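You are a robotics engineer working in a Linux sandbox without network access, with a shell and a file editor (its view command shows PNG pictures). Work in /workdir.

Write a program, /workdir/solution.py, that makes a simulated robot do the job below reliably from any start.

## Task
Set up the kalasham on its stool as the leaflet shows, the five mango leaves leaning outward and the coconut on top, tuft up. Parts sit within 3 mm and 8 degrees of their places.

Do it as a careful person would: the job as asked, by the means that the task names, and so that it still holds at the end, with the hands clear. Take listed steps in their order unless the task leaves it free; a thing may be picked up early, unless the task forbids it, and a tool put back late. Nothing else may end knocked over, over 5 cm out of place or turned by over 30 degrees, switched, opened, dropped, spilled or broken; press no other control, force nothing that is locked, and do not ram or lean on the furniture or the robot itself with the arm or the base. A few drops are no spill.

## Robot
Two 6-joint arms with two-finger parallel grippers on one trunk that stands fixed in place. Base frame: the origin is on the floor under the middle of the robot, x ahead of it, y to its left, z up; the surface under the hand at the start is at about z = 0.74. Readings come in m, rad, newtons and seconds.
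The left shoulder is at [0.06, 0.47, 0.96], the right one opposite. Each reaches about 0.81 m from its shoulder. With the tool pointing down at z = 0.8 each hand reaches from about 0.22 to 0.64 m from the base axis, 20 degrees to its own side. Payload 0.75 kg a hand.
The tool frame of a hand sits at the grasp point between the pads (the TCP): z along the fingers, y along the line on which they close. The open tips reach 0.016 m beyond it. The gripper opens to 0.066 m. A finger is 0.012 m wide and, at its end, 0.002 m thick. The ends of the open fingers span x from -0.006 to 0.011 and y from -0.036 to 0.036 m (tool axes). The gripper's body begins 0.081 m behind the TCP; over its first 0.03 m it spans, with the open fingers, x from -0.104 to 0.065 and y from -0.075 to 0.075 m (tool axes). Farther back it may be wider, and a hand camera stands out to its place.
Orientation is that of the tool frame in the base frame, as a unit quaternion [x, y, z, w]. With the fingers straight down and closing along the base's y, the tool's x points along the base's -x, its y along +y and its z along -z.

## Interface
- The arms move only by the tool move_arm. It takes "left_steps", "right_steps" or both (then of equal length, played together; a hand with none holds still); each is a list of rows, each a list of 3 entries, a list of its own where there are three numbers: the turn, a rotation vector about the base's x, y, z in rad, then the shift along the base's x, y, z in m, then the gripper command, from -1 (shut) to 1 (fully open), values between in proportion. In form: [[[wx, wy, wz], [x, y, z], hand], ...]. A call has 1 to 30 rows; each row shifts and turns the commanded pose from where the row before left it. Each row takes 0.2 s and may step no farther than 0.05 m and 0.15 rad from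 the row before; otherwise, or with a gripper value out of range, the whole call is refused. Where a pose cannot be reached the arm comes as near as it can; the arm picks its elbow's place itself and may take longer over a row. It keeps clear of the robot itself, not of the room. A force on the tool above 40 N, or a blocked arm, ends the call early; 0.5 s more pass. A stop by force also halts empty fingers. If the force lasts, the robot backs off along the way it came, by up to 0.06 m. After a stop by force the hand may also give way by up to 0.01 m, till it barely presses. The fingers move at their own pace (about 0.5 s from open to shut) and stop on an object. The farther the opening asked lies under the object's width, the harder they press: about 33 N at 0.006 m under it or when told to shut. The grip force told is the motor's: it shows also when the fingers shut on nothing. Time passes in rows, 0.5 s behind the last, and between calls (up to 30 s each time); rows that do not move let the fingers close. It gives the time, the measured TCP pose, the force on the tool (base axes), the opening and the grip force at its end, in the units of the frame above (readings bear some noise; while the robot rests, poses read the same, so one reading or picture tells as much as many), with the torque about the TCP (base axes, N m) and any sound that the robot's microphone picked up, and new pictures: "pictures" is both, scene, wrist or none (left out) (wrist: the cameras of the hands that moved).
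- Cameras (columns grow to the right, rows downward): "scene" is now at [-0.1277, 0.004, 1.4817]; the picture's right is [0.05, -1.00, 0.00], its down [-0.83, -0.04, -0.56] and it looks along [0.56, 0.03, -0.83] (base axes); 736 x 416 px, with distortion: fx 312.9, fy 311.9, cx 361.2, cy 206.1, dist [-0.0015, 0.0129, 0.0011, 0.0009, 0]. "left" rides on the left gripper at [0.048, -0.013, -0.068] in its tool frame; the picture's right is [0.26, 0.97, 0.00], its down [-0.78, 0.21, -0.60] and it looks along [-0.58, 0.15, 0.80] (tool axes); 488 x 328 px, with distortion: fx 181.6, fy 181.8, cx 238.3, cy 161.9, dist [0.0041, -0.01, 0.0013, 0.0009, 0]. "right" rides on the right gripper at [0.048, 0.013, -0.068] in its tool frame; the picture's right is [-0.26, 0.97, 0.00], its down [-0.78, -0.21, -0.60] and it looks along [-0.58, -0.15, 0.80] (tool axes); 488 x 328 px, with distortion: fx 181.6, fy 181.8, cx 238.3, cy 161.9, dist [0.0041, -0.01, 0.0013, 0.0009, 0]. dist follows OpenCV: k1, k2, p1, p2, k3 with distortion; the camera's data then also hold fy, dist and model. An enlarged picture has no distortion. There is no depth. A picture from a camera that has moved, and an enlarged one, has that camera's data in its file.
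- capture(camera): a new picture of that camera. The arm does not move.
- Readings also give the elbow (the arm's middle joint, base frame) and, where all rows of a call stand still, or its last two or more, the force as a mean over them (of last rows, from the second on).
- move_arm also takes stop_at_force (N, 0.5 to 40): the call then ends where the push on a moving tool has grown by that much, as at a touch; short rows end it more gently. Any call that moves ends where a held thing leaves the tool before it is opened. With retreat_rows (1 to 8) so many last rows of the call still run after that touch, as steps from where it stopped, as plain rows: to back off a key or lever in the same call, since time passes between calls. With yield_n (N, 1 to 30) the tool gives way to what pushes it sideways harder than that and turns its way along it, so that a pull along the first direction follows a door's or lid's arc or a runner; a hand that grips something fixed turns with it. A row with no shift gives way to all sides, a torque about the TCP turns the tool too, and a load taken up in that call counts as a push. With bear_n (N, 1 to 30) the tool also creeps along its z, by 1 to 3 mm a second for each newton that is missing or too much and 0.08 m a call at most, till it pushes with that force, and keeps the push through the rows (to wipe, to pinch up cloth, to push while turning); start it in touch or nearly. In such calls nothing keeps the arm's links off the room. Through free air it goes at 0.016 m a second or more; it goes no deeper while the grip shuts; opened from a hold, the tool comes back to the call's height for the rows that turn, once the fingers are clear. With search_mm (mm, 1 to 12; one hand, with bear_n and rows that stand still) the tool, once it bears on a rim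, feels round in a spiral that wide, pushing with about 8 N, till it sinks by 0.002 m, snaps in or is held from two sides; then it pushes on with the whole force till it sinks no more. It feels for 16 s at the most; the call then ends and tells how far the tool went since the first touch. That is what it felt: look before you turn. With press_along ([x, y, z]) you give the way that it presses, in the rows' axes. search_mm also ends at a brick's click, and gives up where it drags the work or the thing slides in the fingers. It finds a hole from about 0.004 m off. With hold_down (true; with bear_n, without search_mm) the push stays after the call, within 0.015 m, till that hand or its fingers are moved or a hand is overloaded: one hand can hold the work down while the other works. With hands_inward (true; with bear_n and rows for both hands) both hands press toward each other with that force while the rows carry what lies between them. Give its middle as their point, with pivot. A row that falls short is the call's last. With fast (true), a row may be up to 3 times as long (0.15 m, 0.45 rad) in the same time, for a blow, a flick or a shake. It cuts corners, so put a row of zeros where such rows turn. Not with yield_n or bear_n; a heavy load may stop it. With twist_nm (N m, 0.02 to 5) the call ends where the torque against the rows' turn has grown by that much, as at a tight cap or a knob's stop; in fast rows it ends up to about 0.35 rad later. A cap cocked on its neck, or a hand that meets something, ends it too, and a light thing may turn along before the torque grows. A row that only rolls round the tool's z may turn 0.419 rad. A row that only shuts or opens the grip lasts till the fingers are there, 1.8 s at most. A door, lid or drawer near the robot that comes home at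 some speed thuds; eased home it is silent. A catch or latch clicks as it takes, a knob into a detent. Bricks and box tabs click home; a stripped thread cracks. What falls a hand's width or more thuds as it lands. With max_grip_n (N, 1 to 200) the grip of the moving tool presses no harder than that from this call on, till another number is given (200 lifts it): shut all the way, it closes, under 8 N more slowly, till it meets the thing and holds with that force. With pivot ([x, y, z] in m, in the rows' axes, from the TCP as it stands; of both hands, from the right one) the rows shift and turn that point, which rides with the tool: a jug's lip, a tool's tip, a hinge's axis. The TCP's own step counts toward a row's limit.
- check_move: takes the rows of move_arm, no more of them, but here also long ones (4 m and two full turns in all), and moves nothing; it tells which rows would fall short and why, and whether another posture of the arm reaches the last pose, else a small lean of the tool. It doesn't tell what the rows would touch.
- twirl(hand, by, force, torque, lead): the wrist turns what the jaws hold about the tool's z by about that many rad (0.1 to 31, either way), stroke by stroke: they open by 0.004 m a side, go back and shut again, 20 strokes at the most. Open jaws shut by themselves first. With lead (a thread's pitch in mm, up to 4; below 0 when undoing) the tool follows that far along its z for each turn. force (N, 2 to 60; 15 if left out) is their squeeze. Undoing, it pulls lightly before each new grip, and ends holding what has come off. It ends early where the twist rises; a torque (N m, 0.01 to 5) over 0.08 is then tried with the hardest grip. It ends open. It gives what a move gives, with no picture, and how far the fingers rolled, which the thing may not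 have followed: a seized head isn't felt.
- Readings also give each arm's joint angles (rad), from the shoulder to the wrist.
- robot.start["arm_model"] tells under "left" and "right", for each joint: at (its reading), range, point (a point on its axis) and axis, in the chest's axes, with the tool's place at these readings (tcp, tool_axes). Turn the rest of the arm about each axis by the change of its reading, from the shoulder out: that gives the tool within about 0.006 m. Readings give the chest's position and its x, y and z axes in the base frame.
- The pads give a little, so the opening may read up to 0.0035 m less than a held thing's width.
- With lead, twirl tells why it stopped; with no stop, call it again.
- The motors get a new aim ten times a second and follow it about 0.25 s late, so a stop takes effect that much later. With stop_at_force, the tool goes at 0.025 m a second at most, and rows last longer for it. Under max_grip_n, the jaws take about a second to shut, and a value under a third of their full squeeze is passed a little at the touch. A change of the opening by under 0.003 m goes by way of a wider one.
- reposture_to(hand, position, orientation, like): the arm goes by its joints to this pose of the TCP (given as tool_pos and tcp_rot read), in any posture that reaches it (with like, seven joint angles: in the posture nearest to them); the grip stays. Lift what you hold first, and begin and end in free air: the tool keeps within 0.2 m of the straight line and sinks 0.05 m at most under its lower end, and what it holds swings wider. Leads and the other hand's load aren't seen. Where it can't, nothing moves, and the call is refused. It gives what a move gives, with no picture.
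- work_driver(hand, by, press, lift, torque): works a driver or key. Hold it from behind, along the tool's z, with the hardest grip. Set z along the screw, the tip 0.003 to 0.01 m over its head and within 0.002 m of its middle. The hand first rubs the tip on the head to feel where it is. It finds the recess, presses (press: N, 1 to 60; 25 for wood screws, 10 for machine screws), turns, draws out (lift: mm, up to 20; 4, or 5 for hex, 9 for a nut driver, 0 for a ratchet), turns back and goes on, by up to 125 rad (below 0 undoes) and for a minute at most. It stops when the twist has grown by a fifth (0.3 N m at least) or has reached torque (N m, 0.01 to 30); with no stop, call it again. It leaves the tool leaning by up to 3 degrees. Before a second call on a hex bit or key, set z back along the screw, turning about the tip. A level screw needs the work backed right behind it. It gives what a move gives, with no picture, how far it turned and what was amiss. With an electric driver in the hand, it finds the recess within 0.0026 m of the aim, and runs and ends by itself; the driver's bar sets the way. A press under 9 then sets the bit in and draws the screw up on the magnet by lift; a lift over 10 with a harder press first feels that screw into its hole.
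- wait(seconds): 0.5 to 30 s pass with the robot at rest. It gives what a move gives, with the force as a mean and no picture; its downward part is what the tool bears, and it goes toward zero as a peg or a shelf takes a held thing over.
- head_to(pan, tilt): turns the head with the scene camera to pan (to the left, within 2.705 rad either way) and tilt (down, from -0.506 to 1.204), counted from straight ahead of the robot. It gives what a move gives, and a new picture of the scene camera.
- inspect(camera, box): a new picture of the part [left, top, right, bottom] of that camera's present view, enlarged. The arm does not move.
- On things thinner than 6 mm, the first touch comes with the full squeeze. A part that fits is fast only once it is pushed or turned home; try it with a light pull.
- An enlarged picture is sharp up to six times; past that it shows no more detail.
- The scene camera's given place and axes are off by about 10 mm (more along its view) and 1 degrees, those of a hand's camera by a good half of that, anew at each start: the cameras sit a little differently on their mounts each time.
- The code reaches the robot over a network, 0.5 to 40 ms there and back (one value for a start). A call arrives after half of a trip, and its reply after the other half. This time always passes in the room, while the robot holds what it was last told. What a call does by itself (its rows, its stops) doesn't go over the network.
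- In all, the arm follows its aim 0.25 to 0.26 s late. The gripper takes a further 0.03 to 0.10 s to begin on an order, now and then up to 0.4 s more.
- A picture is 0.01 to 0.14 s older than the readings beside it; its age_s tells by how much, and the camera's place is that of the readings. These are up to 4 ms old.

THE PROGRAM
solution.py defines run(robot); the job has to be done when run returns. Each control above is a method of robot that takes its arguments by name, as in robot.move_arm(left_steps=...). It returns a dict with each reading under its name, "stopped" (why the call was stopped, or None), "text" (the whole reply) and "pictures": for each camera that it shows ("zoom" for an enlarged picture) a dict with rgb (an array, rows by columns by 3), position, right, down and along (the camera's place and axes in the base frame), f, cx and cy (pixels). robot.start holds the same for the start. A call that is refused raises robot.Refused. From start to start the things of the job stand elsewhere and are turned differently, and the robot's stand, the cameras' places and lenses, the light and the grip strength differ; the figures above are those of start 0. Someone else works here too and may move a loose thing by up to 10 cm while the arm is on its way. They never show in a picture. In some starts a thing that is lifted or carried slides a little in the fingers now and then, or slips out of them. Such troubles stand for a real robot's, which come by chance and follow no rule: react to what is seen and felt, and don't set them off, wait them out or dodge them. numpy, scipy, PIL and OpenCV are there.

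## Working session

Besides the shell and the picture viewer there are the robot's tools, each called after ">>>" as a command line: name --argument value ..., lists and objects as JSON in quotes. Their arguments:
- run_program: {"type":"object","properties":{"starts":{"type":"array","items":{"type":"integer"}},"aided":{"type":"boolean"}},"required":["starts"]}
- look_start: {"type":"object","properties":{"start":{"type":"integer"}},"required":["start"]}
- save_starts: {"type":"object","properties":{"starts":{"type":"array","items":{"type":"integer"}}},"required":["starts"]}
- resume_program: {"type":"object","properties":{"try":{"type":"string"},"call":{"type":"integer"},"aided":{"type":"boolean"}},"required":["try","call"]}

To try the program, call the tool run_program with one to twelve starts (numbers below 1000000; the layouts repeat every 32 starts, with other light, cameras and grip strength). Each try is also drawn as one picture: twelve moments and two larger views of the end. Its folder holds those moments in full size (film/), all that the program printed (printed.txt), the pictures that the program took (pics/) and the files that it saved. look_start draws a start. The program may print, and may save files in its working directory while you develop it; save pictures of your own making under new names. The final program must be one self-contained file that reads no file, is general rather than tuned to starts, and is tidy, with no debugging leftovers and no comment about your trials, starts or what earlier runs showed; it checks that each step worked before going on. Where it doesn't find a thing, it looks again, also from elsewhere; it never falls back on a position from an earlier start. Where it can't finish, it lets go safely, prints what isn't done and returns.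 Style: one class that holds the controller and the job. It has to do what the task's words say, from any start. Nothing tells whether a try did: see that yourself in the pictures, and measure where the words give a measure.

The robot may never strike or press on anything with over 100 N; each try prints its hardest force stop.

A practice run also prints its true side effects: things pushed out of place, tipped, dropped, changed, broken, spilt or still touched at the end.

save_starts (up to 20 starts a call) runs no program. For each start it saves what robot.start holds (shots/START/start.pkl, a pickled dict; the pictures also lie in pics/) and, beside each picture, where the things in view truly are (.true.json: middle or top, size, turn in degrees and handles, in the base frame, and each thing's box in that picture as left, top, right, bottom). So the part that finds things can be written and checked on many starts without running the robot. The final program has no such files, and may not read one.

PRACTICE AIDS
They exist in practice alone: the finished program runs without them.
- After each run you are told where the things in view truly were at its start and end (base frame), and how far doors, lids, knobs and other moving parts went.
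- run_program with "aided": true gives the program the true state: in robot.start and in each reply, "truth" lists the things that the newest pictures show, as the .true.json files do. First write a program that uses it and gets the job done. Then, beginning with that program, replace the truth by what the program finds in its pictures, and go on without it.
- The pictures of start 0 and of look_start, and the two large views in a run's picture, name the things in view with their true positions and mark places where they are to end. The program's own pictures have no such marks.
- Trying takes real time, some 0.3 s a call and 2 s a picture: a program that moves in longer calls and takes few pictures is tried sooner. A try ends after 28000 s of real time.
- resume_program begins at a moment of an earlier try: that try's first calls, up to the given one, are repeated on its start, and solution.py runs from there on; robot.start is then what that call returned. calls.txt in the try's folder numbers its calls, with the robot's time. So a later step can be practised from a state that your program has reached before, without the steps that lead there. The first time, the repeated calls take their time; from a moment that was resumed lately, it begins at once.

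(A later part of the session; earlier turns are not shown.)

```bash
cd /workdir; ls -la . src dev; wc -l src/*
```

```text
.:
total 144
drwxr-xr-x  8 agent agent   4096 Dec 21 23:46 .
drwxr-xr-x 22 root  root    4096 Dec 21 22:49 ..
drwxr-xr-x  2 agent agent   4096 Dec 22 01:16 dev
drwxr-xr-x  2 agent agent   4096 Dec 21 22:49 pics
drwxr-xr-x 31 agent agent   4096 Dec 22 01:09 runs
drwxr-xr-x 34 agent agent   4096 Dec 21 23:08 shots
-rw-r--r--  1 agent agent 109529 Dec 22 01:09 solution.py
drwxr-xr-x  2 agent agent   4096 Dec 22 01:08 src
drwxr-xr-x  3 agent agent   4096 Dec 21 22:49 start0

dev:
total 143832
drwxr-xr-x 2 agent agent     4096 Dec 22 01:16 .
drwxr-xr-x 8 agent agent     4096 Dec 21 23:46 ..
-rw-r--r-- 1 agent agent      888 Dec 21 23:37 a4.py
-rw-r--r-- 1 agent agent     5787 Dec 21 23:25 base.py
-rwxr-xr-x 1 agent agent      280 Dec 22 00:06 build.sh
-rw-r--r-- 1 agent agent 16841578 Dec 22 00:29 c1.pkl
-rw-r--r-- 1 agent agent     1128 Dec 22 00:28 c1.py
-rw-r--r-- 1 agent agent     1050 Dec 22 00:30 c2.py
-rw-r--r-- 1 agent agent      966 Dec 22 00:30 c3.py
-rw-r--r-- 1 agent agent 15000674 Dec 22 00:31 c4.pkl
-rw-r--r-- 1 agent agent     1277 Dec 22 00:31 c4.py
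-rw-r--r-- 1 agent agent     1386 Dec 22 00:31 c5.py
-rw-r--r-- 1 agent agent     1295 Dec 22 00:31 c6.py
-rw-r--r-- 1 agent agent     2000 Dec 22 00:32 c7.py
-rw-r--r-- 1 agent agent   447157 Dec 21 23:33 cal.pkl
-rw-r--r-- 1 agent agent     1728 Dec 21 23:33 cal0.py
-rw-r--r-- 1 agent agent     2701 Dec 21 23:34 cal1.py
-rw-r--r-- 1 agent agent     2002 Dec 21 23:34 cal2.py
-rw-r--r-- 1 agent agent     2692 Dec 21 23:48 cal3.py
-rw-r--r-- 1 agent agent      686 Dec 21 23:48 cal4.py
-rw-r--r-- 1 agent agent      978 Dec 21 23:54 cal5.py
-rw-r--r-- 1 agent agent     3133 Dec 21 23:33 dots.py
-rw-r--r-- 1 agent agent     2128 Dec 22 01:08 dry.py
-rw-r--r-- 1 agent agent     1036 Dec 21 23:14 e1.py
-rw-r--r-- 1 agent agent     1748 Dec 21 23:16 e2.py
-rw-r--r-- 1 agent agent     1194 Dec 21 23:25 e3.py
-rw-r--r-- 1 agent agent      469 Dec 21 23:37 e4.py
-rw-r--r-- 1 agent agent     2259 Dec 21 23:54 e5.py
-rw-r--r-- 1 agent agent      367 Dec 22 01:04 ed.py
-rw-r--r-- 1 agent agent     1390 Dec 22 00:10 f1.py
-rw-r--r-- 1 agent agent     2558 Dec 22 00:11 f2.py
-rw-r--r-- 1 agent agent     1857 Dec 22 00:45 f3.py
-rw-r--r-- 1 agent agent      959 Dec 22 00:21 fake.py
-rw-r--r-- 1 agent agent      650 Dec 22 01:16 fits.py
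-rw-r--r-- 1 agent agent      690 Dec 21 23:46 g1.py
-rw-r--r-- 1 agent agent     1318 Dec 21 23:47 g2.py
-rw-r--r-- 1 agent agent     1551 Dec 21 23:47 g3.py
-rw-r--r-- 1 agent agent      348 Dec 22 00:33 g4.py
-rw-r--r-- 1 agent agent     1331 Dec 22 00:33 g5.py
-rw-r--r-- 1 agent agent     1450 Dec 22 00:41 g6.py
-rw-r--r-- 1 agent agent 11899123 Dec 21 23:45 geo.pkl
-rw-r--r-- 1 agent agent     1618 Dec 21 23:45 geo0.py
-rw-r--r-- 1 agent agent 28282999 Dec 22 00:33 grip.pkl
-rw-r--r-- 1 agent agent      797 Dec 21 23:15 mont.py
-rw-r--r-- 1 agent agent     2889 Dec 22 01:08 p1.py
-rw-r--r-- 1 agent agent     7039 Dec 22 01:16 rec.py
-rw-r--r-- 1 agent agent      381 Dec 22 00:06 s1.py
-rw-r--r-- 1 agent agent     2479 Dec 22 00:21 s2.py
-rw-r--r-- 1 agent agent     1646 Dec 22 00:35 s3.py
-rw-r--r-- 1 agent agent     2112 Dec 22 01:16 snap.py
-rw-r--r-- 1 agent agent 74586668 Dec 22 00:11 surv.pkl
-rw-r--r-- 1 agent agent      369 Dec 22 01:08 t1.py
-rw-r--r-- 1 agent agent     6330 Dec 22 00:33 tools.py

src:
total 140
drwxr-xr-x 2 agent agent  4096 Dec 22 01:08 .
drwxr-xr-x 8 agent agent  4096 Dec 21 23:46 ..
-rw-r--r-- 1 agent agent  2962 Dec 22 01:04 a_math.py
-rw-r--r-- 1 agent agent  3463 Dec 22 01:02 b_arm.py
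-rw-r--r-- 1 agent agent 17318 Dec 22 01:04 c_solids.py
-rw-r--r-- 1 agent agent 12051 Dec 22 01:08 d_vision.py
-rw-r--r-- 1 agent agent  5223 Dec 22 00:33 e_dots.py
-rw-r--r-- 1 agent agent 13948 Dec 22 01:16 f_find.py
-rw-r--r-- 1 agent agent  4954 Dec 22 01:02 g_grasps.py
-rw-r--r-- 1 agent agent  8865 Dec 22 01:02 m_core.py
-rw-r--r-- 1 agent agent  5672 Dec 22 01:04 n_route.py
-rw-r--r-- 1 agent agent  2544 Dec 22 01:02 o_calib.py
-rw-r--r-- 1 agent agent  9276 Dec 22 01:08 p_look.py
-rw-r--r-- 1 agent agent  7831 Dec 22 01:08 q_plan.py
-rw-r--r-- 1 agent agent  8537 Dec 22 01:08 r_skills.py
-rw-r--r-- 1 agent agent  1473 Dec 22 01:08 t_job.py
   115 src/a_math.py
    70 src/b_arm.py
   349 src/c_solids.py
   240 src/d_vision.py
   111 src/e_dots.py
   241 src/f_find.py
   101 src/g_grasps.py
   168 src/m_core.py
   110 src/n_route.py
    56 src/o_calib.py
   166 src/p_look.py
   115 src/q_plan.py
   160 src/r_skills.py
    31 src/t_job.py
  2033 total
```

```bash
cd /workdir; cat src/f_find.py src/p_look.py
```

```text
# ---------------------------------------------------------------- finding things

# Hue (degrees: middle and half range) and least saturation, where the table counts as white.
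COLOURS = dict(felt=(-11, 11, 0.35), leaf=(128, 72, 0.17), pot=(15, 11, 0.28), collar=(40, 13, 0.42),
               ring=(29, 24, 0.42), marigold=(38, 19, 0.6), coconut=(36, 15, 0.3))
# How things may lie: tilt about their y, then roll about the level line ahead (degrees), and turns to try.
RESTS = dict(ring=[(0, 0, 1), (90, 0, 8)], pot=[(0, 0, 1), (53, 0, 12), (100, 0, 12)], marigold=[(0, 0, 1)],
             collar=[(0, 0, 1), (22, 0, 6), (180, 0, 1)], coconut=[(0, 0, 1), (108, 0, 24)],
             leaf=[(54.6, roll, 30) for roll in (0, 24, -24, 46, -46, 75, -75, 180)] + [(0, 0, 12)])
LEAST_WORTH = dict(pot=0.38, coconut=0.38, collar=0.38, marigold=0.38, ring=0.38, leaf=0.25)


def table_white(view, board):
    """The colour of the bare table in a view, or None if little of it shows."""
    height, width = view['rgb'].shape[:2]
    uv = np.column_stack(combinations(np.arange(0, width, 6), np.arange(0, height, 6)))
    x, y, _ = into(board, on_plane(view, uv, TABLE)).T
    rgb = view['rgb'][uv[:, 1], uv[:, 0]].astype(float)
    bare = (np.maximum(np.abs(x) - 0.17, np.abs(y) - 0.4) > 0) & (np.abs(x) < 0.23) & (np.abs(y) < 0.5)
    bare &= (rgb.min(1) > 0.5 * rgb.max(1)) & (rgb.min(1) > 45) & (rgb.max(1) < 250)
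    return np.median(rgb[bare] / rgb[bare, 1:2], 0) if bare.sum() > 40 else None


def likeness(view, kind):
    """How well each pixel's colour suits a kind of thing, from 0 to 1."""
    if kind in view:
        return view[kind]
    if 'hsv' not in view:
        rgb = cv2.GaussianBlur(view['rgb'], (0, 0), 0.8) / np.float32(view['white'])
        view['hsv'] = cv2.split(cv2.cvtColor(rgb, cv2.COLOR_RGB2HSV))
    (hue, saturation, value), (middle, half, least) = view['hsv'], COLOURS[kind]
    view[kind] = (np.clip((half - np.abs(wrap(hue - middle, 360))) / (0.4 * half) + 0.5, 0, 1)
                  * np.clip((saturation - least) / 0.12 + 0.5, 0, 1) * np.clip(value / 14 - 0.6, 0, 1)).astype(np.float32)
    return view[kind]


def silhouette(uv, shape, pitch):
    """A mask of the given shape that covers skin points, which lie so many pixels apart."""
    reach = max(int(round(0.75 * pitch)), 1)
    mask = np.zeros(np.add(shape, 4 * reach), np.uint8)
    at = np.rint(uv).astype(int) + 2 * reach
    at = at[((at >= 0) & (at < mask.shape[::-1])).all(1)]
    mask[at[:, 1], at[:, 0]] = 1
    mask = cv2.morphologyEx(mask, cv2.MORPH_CLOSE, np.ones((2 * reach + 1,) * 2, np.uint8))
    return mask[2 * reach:-2 * reach, 2 * reach:-2 * reach]


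def cover(view, things):
    """The pixels that the things take up."""
    mask = np.zeros(view['rgb'].shape[:2], np.uint8)
    for shape, T in things:
        P = carry(T, shape['skin'])
        depth = into(view['T'], P)[:, 2]
        P = P[depth > 0.02]
        if len(P) and (shape['edges'] is None or shape['reach'] > 0.1):
            cv2.fillConvexPoly(mask, cv2.convexHull(np.clip(project(view, P), -9999, 9999).astype(np.int32)), 1)
        elif len(P):
            mask |= silhouette(project(view, P), mask.shape, min(5 * MM * view['f'] / depth[depth > 0.02].min(), 30))
    return mask


def guess_board(view):
    """The board's frame, in the middle of its top, from its red felt; or None."""
    x, y = np.meshgrid(np.arange(0.1, 0.9, 2 * MM), np.arange(-0.65, 0.65, 2 * MM))
    felt = sample(likeness(view, 'felt'), project(view, np.stack([x, y, FELT + 0 * x], -1))) > 0.5
    felt = cv2.morphologyEx(felt.astype(np.uint8), cv2.MORPH_OPEN, np.ones((5, 5), np.uint8)).astype(np.float32)
    best = (0.0, None)
    for yaw in np.arange(-30, 30.1, 1.5) * DEG:
        u, v = np.meshgrid(*[np.arange(-half, half + 1) * 2 * MM for half in (175, 215)])
        local = np.stack([u, v, 0 * u], -1) @ spin(2, yaw)
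        inside = (np.abs(local[..., :2]) < [0.16, 0.39]).all(-1)
        score = cv2.filter2D(felt, -1, (inside / inside.sum()).astype(np.float32), borderType=cv2.BORDER_CONSTANT)
        i = np.unravel_index(score.argmax(), score.shape)
        if score[i] > best[0]:
            best = (score[i], frame(spin(2, yaw), (x[i], y[i], FELT)))
    return best[1] if best[0] > 0.4 else None


def guess_leaflet(view, board):
    """The frame of the leaflet's page, in the middle of its lower edge, from the lines between its steps."""
    light = tones(view)[..., 2]
    lines = np.clip(cv2.morphologyEx(light, cv2.MORPH_BLACKHAT, np.ones((5, 5), np.uint8)), 0, 0.12)
    lines = lines * (np.abs(tones(view)[..., 0]) < 0.25) * (light > np.percentile(light, 45))
    lines -= cv2.GaussianBlur(lines, (0, 0), 14)
    grid = np.vstack([np.linspace((0, y, 10), (0, y, 188), 16) for y in (-202, -67.5, 67.5, 202)]
                     + [np.linspace((0, -202, z), (0, 202, z), 32) for z in (10, 100, 188)]) * MM
    best = np.array([0.22, 0, 0])
    for blur, spans in ((4, (0.08, 0.2, 18 * DEG)), (1.5, (0.008, 0.012, 2 * DEG))):
        x, y, yaw = combinations(*[b + np.linspace(-1, 1, n) * s for b, s, n in zip(best, spans, (33, 41, 25))])
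        T = board @ frame(spin(2, yaw) @ spin(1, 27 * DEG), np.column_stack([x, y, 0 * x + TABLE - FELT]))
        score = sample(cv2.GaussianBlur(lines, (0, 0), blur), project(view, carry(T[::2], grid))).mean(1)
        i = 2 * score.argmax()
        best = np.array([x[i], y[i], yaw[i]])
    return T[i]


def rest_turns(kind):
    turns = []
    for tilt, roll, count in RESTS[kind]:
        turns += list(spin(2, np.arange(count) * 2 * np.pi / count) @ spin(0, roll * DEG) @ spin(1, tilt * DEG))
    return turns


def patches(view, kind, shape, known, board):
    """Unexplained patches of a kind's colour on the table, largest first; the colour map; what isn't hidden."""
    size = view['rgb'].shape[:2]
    stays = [thing for thing in known if thing[0] is shape or kind != 'leaf' or 'page' in thing[0]]
    taken = cv2.dilate(cover(view, stays), np.ones((3, 3), np.uint8))
    if kind != 'leaf':
        rim = np.vstack([line[0] for line in rectangle(0.16, 0.39, -4 * MM, (400, 400))])
        rim = carry(board, rim)[into(view['T'], carry(board, rim))[:, 2] > 0.05]
        for uv, depth in zip(project(view, rim), into(view['T'], rim)[:, 2]):
            cv2.circle(taken, np.clip(uv, -999, 9999).astype(int).tolist(), int(3.5 * MM * view['f'] / depth) + 1, 1, -1)
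    uv = np.stack(np.meshgrid(np.arange(0, size[1], 4), np.arange(0, size[0], 4)), -1)
    x, y, _ = into(board, on_plane(view, uv, TABLE).reshape(-1, 3)).T
    inside = ((x > -0.222) & (x < 0.6) & (np.abs(y) < 0.66)).reshape(uv.shape[:2]).astype(np.uint8)
    like = likeness(view, kind) * (1 - taken) * cv2.resize(inside, size[::-1], interpolation=cv2.INTER_NEAREST)
    shown = np.maximum(1 - (taken | cover(view, list(known) + view['blind'])), like).astype(np.float32)
    marks = cv2.morphologyEx((like > 0.4).astype(np.uint8), cv2.MORPH_OPEN, np.ones((2, 2), np.uint8))
    count, labels, boxes, middles = cv2.connectedComponentsWithStats(cv2.dilate(marks, np.ones((11, 11), np.uint8)))
    areas, found = np.bincount(labels[marks > 0], minlength=count), []
    for box, middle, area in zip(boxes[1:], middles[1:], areas[1:]):
        spot = on_plane(view, middle, FELT + 0.3 * shape['reach'])
        scale = view['f'] / into(view['T'], spot)[2]
        if (np.abs(into(board, spot)[:2]) < [0.45, 0.61]).all() and area > ((7 if kind == 'leaf' else 20) * MM * scale) ** 2:
            found.append(dict(box=box, middle=middle, spot=spot, scale=scale, area=area / scale ** 2))
    return sorted(found, key=lambda patch: -patch['area']), like, shown


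def guesses(view, kind, shape, patch, like, shown):
    """Frames at which a solid on the table would best fill a patch of its colour, with their scores."""
    box, scale, found = patch['box'], patch['scale'], []
    k = min(1 / (1.5 * MM * scale), 1.0)
    half = int((shape['reach'] * 1.15 + 10 * MM) * scale * k)
    size = (int(box[2] * k) + 2 * half + 1, int(box[3] * k) + 2 * half + 1)
    place = np.column_stack([k * np.eye(2), half - k * box[:2]])
    like, shown = (cv2.warpAffine(image, place, size) for image in (like, shown))
    for R in rest_turns(kind):
        P = (shape.get('blade', shape['skin']) - shape['middle']) @ R.T
        mask = silhouette((project(view, P + patch['spot']) - patch['middle']) * k + half, (2 * half + 1,) * 2,
                          4 * MM * scale * k)
        band = cv2.dilate(mask, np.ones((9, 9), np.uint8)) - mask
        hit, spill, area = (cv2.matchTemplate(image, template.astype(np.float32), cv2.TM_CCORR)
                            for image, template in ((like, mask), (like, band), (shown, mask)))
        score = hit / (0.75 * area + 0.25 * mask.sum() + spill + 30)
        row, column = np.unravel_index(score.argmax(), score.shape)
        height = FELT - ((shape['skin'] - shape['middle']) @ R[2]).min()
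        T = frame(R, on_plane(view, box[:2] + np.array([column, row]) / k, height) - R @ shape['middle'])
        stem = 0.75 + 0.25 * shade(view, 'ring', carry(T, shape['stalk'])) if 'stalk' in shape else 1
        found.append((score[row, column] * stem, T))
    return found


def shade(view, kind, P):
    """How well the colour at the points suits a kind of thing, on average."""
    return sample(likeness(view, kind), project(view, P)[None]).mean() if len(P) > 5 else 0.0


def fill(view, kind, shape, T):
    """The share of a solid's visible skin that has its colour."""
    P = carry(T, shape['blade'][::3] if 'blade' in shape else shape['sparse'])
    P = P[in_picture(view, project(view, P))]
    for other, at in before(view, shape, T, view['blind']):
        P = P[~hidden(other, at, P, view['T'][:3, 3], -MM, 2 * MM)]
    return shade(view, kind, P)


def rated(kind, shape, result, views):
    """A fit with its "worth": how well the edges and the colour in the views agree with it."""
    counts = np.array([count for _, count in result['per_view']]) + 1e-6
    colour = np.average([fill(view, kind, shape, result['T']) if kind in COLOURS else 1 for view in views], weights=counts)
    return dict(result, worth=result['match'] * np.sqrt(colour) * min(result['count'] / 40, 1))


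def best_turn(shape, T, turns, views):
    """The best fit among turns of a solid about its axis."""
    spread = doubt(0.7 * MM, DEG) + np.outer(*[np.r_[0, 0, 0, T[:3, 2]]] * 2) * 3 * DEG
    return max((fit([(shape, T @ frame(spin(2, a * DEG)), spread)], views, False)[0][0] for a in turns),
               key=lambda result: result['match'])


def distinct(shape, candidates, count):
    """The best guesses that differ from each other."""
    picked = []
    for score, T in sorted(candidates, key=lambda item: -item[0]):
        if score < 0.2 or len(picked) == count or (picked and score < 0.65 * picked[0][0]):
            break
        apart = [gap(T @ frame(p=shape['middle']), other @ frame(p=shape['middle'])) for _, other in picked]
        if all(far > 15 * MM or turn > 20 * DEG for far, turn in apart):
            picked.append((score, T))
    return [T for _, T in picked]


def likeliest(views, kind, shape, frames, ground):
    """The best fit, set down on the ground, from guesses made in the first view; or None."""
    results = []
    for T in frames:
        ray = unit(carry(T, shape['middle']) - views[0]['T'][:3, 3])
        T = lowered(shape, T, ray, ground)
        for spread in (doubt(2.5 * MM, 7 * DEG), doubt(1.5 * MM, 3 * DEG)):
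            (result,), moved = fit([(shape, T, spread)], views, spread[0, 0] > 2 * MM or len(views) > 1)
            T = lowered(shape, result['T'], ray, ground) if len(views) == 1 else result['T']
        if kind == 'collar':
            result = best_turn(shape, T, np.arange(0, 72, 9), moved)
            T = result['T']
        result = rated(kind, shape, dict(result, T=T), moved)
        floating = abs(lowered(shape, T, -UP, ground)[2, 3] - T[2, 3])
        usual = kind == 'leaf' or abs(T[2, 2]) > 0.85
        results.append(dict(result, worth=result['worth'] * (1 if usual else 0.92) * np.interp(floating / MM, [4, 12], [1, 0.85])))
        if results[-1]['worth'] > 0.68 and kind != 'leaf':
            break
    return max(results, key=lambda result: result['worth'], default=None)


def find(views, kind, shape, count, known, ground, board, near=None, former=()):
    """Fits of up to so many things of a kind, sought in the first view and checked in all.

    With near, only within a hand's width of that place; former frames of such things are tried too."""
    view, found, tried = views[0], [], []
    while len(found) < count:
        things = list(known) + [(shape, result['T']) for result in found]
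        spots, like, shown = patches(view, kind, shape, things, board)
        spots = [patch for patch in spots if all(length(patch['spot'] - spot) > 10 * MM for spot in tried)]
        if near is not None:
            spots = sorted([patch for patch in spots if length(patch['spot'] - near) < 0.14],
                           key=lambda patch: length(patch['spot'] - near) - np.sqrt(patch['area']))
        spots = spots[:1 if kind == 'leaf' else 8]
        if not spots:
            break
        tried += [patch['spot'] for patch in spots]
        candidates = [guess for patch in spots for guess in guesses(view, kind, shape, patch, like, shown)]
        frames = [T for T in former if kind != 'leaf' or length(carry(T, shape['middle']) - spots[0]['spot']) < 0.04]
        if kind != 'leaf':
            frames += distinct(shape, [guess for guess in candidates if guess[1][2, 2] > 0.99], 1)
        frames += distinct(shape, [guess for guess in candidates if kind == 'leaf' or guess[1][2, 2] < 0.99], 4)
        result = likeliest([dict(each, blind=each['blind'] + things) for each in views], kind, shape, frames, ground)
        if result is not None and result['worth'] > LEAST_WORTH[kind]:
            found.append(result)
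    return found


    # ------------------------------------------------------------ finding and measuring

    def ground(self):
        return [(self.shape(name), self.at[name]) for name in ('table', 'board', 'rack', 'stand', 'stool')]

    def views(self, cameras, points, *but):
        """Enlarged views of the points, with all that could hide something but the named things."""
        things = self.solids(*FURNITURE, *but) + self.loads(*but)
        return [dict(view, blind=view['blind'] + things, doubt=VIEW_DOUBT[view['camera'] != 'scene'])
                for view in (self.look(camera, points) for camera in cameras)]

    def extent(self, name, margin=10 * MM):
        P = carry(self.where(name), self.shape(name)['sparse'])
        return np.vstack([P + margin * way for way in np.vstack([np.eye(3), -np.eye(3)])])

    def rated(self, name, result, views):
        """A fit with its "worth": how well edges and colour agree with it."""
        counts = np.array([count for _, count in result['per_view']]) + 1e-6
        colour = [fill(view, kind_of(name), self.shape(name), result['T']) if name in PARTS else 1 for view in views]
        return dict(result, worth=result['match'] * np.sqrt(np.average(colour, weights=counts)) * min(result['count'] / 40, 1))

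    def measure(self, spreads, views, tries=2):
        """Fits things (name: doubt) to views and notes those that are there. Gives the worth of each fit."""
        parts, best = [(self.shape(name), self.where(name), spread) for name, spread in spreads.items()], None
        for attempt in range(tries):
            results, moved = fit(parts, views, seed=attempt)
            results = [self.rated(name, result, moved) for name, result in zip(spreads, results)]
            if best is None or results[0]['worth'] > best[0]['worth']:
                best = results
            if best[0]['worth'] > 0.6:
                break
        for name, result in zip(spreads, best):
            if result['worth'] > SURE:
                self.note(name, result['T'])
        return [result['worth'] for result in best]

    def see(self, view, kind, near=None):
        """Notes the loose parts of a kind that a view shows, in place of those it should have shown. Gives their names."""
        loose = [name for name in PARTS if kind_of(name) == kind and name not in self.done and not self.holder(name)]
        for name in loose:
            if name in self.at and (near is None or kind != 'leaf' or length(self.middle(name) - near) < 0.09):
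                del self.at[name]
        missing = [name for name in loose if name not in self.at]
        known = self.solids(*FURNITURE) + self.loads()
        found = find(view, kind, self.shapes[kind], len(missing), known, self.ground(), self.at['board'], near)
        for name, result in zip(missing, found):
            self.note(name, result['T'])
        return missing[:len(found)]

    def survey(self, view, kinds=('coconut', 'pot', 'collar', 'marigold', 'ring', 'leaf')):
        view = dict(view, T=self.head, white=self.white['scene'])
        for kind in kinds:
            self.see(view, kind)

    def furnish(self, view):
        """Notes the board, and what stands by it, from the head's overview."""
        view = dict(view, T=self.head, white=self.white.get('scene', np.array([1.07, 1, 0.82])))
        board = guess_board(view)
        if board is None:
            raise Setback('the board is not in sight')
        (result,), _ = fit([(self.shapes['board'], board, doubt([4 * MM, 4 * MM, 0], [0, 0, DEG]))], [view])
        board = result['T']
        self.at.update(board=board, table=board, wall=board, rack=board, stand=board @ frame(p=(0.08, 0.31, 0.009)),
                       leaflet=guess_leaflet(view, board))
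        for camera in ('scene',) + HANDS:
            white = table_white(view if camera == 'scene' else lens_view(self.lens[camera], camera_frame(self.lens[camera])), board)
            self.white[camera] = self.white.get('scene', view['white']) if white is None else white

    def prepare(self):
        """Finds the board and the stool, calibrates on it and finds the parts."""
        for hand in HANDS:
            self.rest(hand)
        view = self.overview()
        self.furnish(view)
        stool = guess_stool(view)
        if stool is None:
            raise Setback('the stool is not in sight')
        self.at['stool'] = stool
        if not self.calibrate():
            raise Setback('the cameras could not be calibrated on the stool')
        self.furnish(view)
        stool = self.at['stool']
        turned_stool = best_turn(self.shapes['stool'], stool, np.arange(4) * 22.5, [dict(view, T=self.head)])['T']
        self.at['stool'] = stool @ frame(spin(2, 22.5 * DEG * np.round(bearing((inverse(stool) @ turned_stool)[:3, 0]) / (22.5 * DEG))))
        self.survey(view)

    def look_down(self, spot):
        """A view of a place on the table from the nearer hand, or None."""
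        for hand in sorted(HANDS, key=lambda hand: -SIDE[hand] * spot[1]):
            if self.held[hand]:
                continue
            self.opening[hand] = WIDEST
            q = self.viewpoints(hand, spot, 0.18, 0.24, 35 * DEG)[:200]
            q = q[self.clearance(hand, q, self.solids()) > 10 * MM]
            eyes = (linkage(self.arm[hand], q)[0] @ self.arm[hand]['mount'])[:, :3, 3]
            others = [thing for thing in self.solids(*FURNITURE) if length(carry(thing[1], thing[0]['middle']) - spot) > 0.04]
            free = room(np.linspace(spot + 20 * MM * UP, eyes, 14), others).min(0)
            worth = np.minimum(free, 0.02) * 30 + 2 * unit(eyes - spot)[:, 2] - 0.5 * travel(q, self.wanted[hand])
            if len(q):
                self.rest(OTHER[hand])
                self.go(hand, q[worth.argmax()], still=3)
                return self.look(hand, spot + box_skin(0, np.array([0.12, 0.12, 0.02]), 1))
        return None

    def locate(self, name):
        """Looks at a loose part from close by. Gives the names of the parts of its kind that lie there."""
        spot = self.middle(name)
        view = self.look_down(spot)
        if view is None:
            return [name]
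        found = self.see(view, kind_of(name), spot)
        if found:
            head, = self.views(['scene'], np.vstack([self.extent(other) for other in found]), *found)
        for other in found:
            others = [thing for thing in self.solids(*FURNITURE, other)]
            self.measure({other: doubt(2.5 * MM, 4 * DEG)},
                         [dict(view, blind=view['blind'] + others, doubt=VIEW_DOUBT[1]),
                          dict(head, blind=head['blind'] + [(self.shape(x), self.at[x]) for x in found if x != other])], 1)
        return found

    def search(self, name):
        """Looks for a part that isn't where it was: with the head, then along the table with the hands."""
        for hand in HANDS:
            self.rest(hand)
        self.survey(self.overview(), [kind_of(name)])
        for y, x in zip(*combinations((-0.3, -0.45, -0.15, 0.0, 0.15, 0.3, 0.45), (0.09, -0.09))):
            if any(kind_of(other) == kind_of(name) and other in self.at and other not in self.done for other in PARTS):
                return
            spot = carry(self.at['board'], (x, y, 0))
            view = self.look_down(spot)
            if view is not None:
                self.see(view, kind_of(name), spot)
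        raise Setback(f'the {kind_of(name)} is not to be found')

    def watch(self, hand, parts, focus, things):
        """Takes a hand to where its camera adds most to the head's view of parts (shape, frame) near a point."""
        self.opening[hand] = WIDEST
        q = self.viewpoints(hand, focus, 0.16, 0.26, 8 * DEG, 3000)[:300]
        q = q[self.clearance(hand, q, things + parts) > 12 * MM]
        if not len(q):
            return False
        head = dict(self.eye('scene'), f=1500, c=np.zeros(2), wide=True)

        def insight(view, blind):
            view = dict(view, blind=blind)
            gains = []
            for shape, T in parts:
                others = before(view, shape, T, blind + [part for part in parts if part[1] is not T])
                P, _, normal, _ = outline(dict(view, blind=[]), shape, T, others)
                J = normal_motion(view, P, normal, focus)[:, :3] * np.exp(-length(P - focus) / 0.05)[:, None] * MM
                gains.append(J.T @ J)
            return np.array(gains)

        best = (np.inf, None)
        eyes = linkage(self.arm[hand], q)[0] @ self.arm[hand]['mount']
        lines = np.linspace(focus + 0.25 * (eyes[:, :3, 3] - focus), eyes[:, :3, 3], 12)
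        promise = (np.sin(angle(eyes[:, :3, 3] - focus, self.head[:3, 3] - focus)) + 20 * room(lines, things).min(0)
                   - 0.3 * travel(q, self.wanted[hand]) + self.random.uniform(0, 0.3, len(q)))
        for i in np.argsort(-promise)[:12]:
            limbs = self.limbs(hand, q[i], WIDEST)
            gains = insight(head, things + limbs) + insight(dict(head, T=eyes[i], f=500), things + limbs[:1])
            cost = np.sqrt(np.trace(np.linalg.inv(gains + 0.1 * np.eye(3)), axis1=1, axis2=2).sum())
            best = min(best, (cost + 0.05 * travel(q[i], self.wanted[hand]), i))
        self.go(hand, q[best[1]], still=3)
        return True
```

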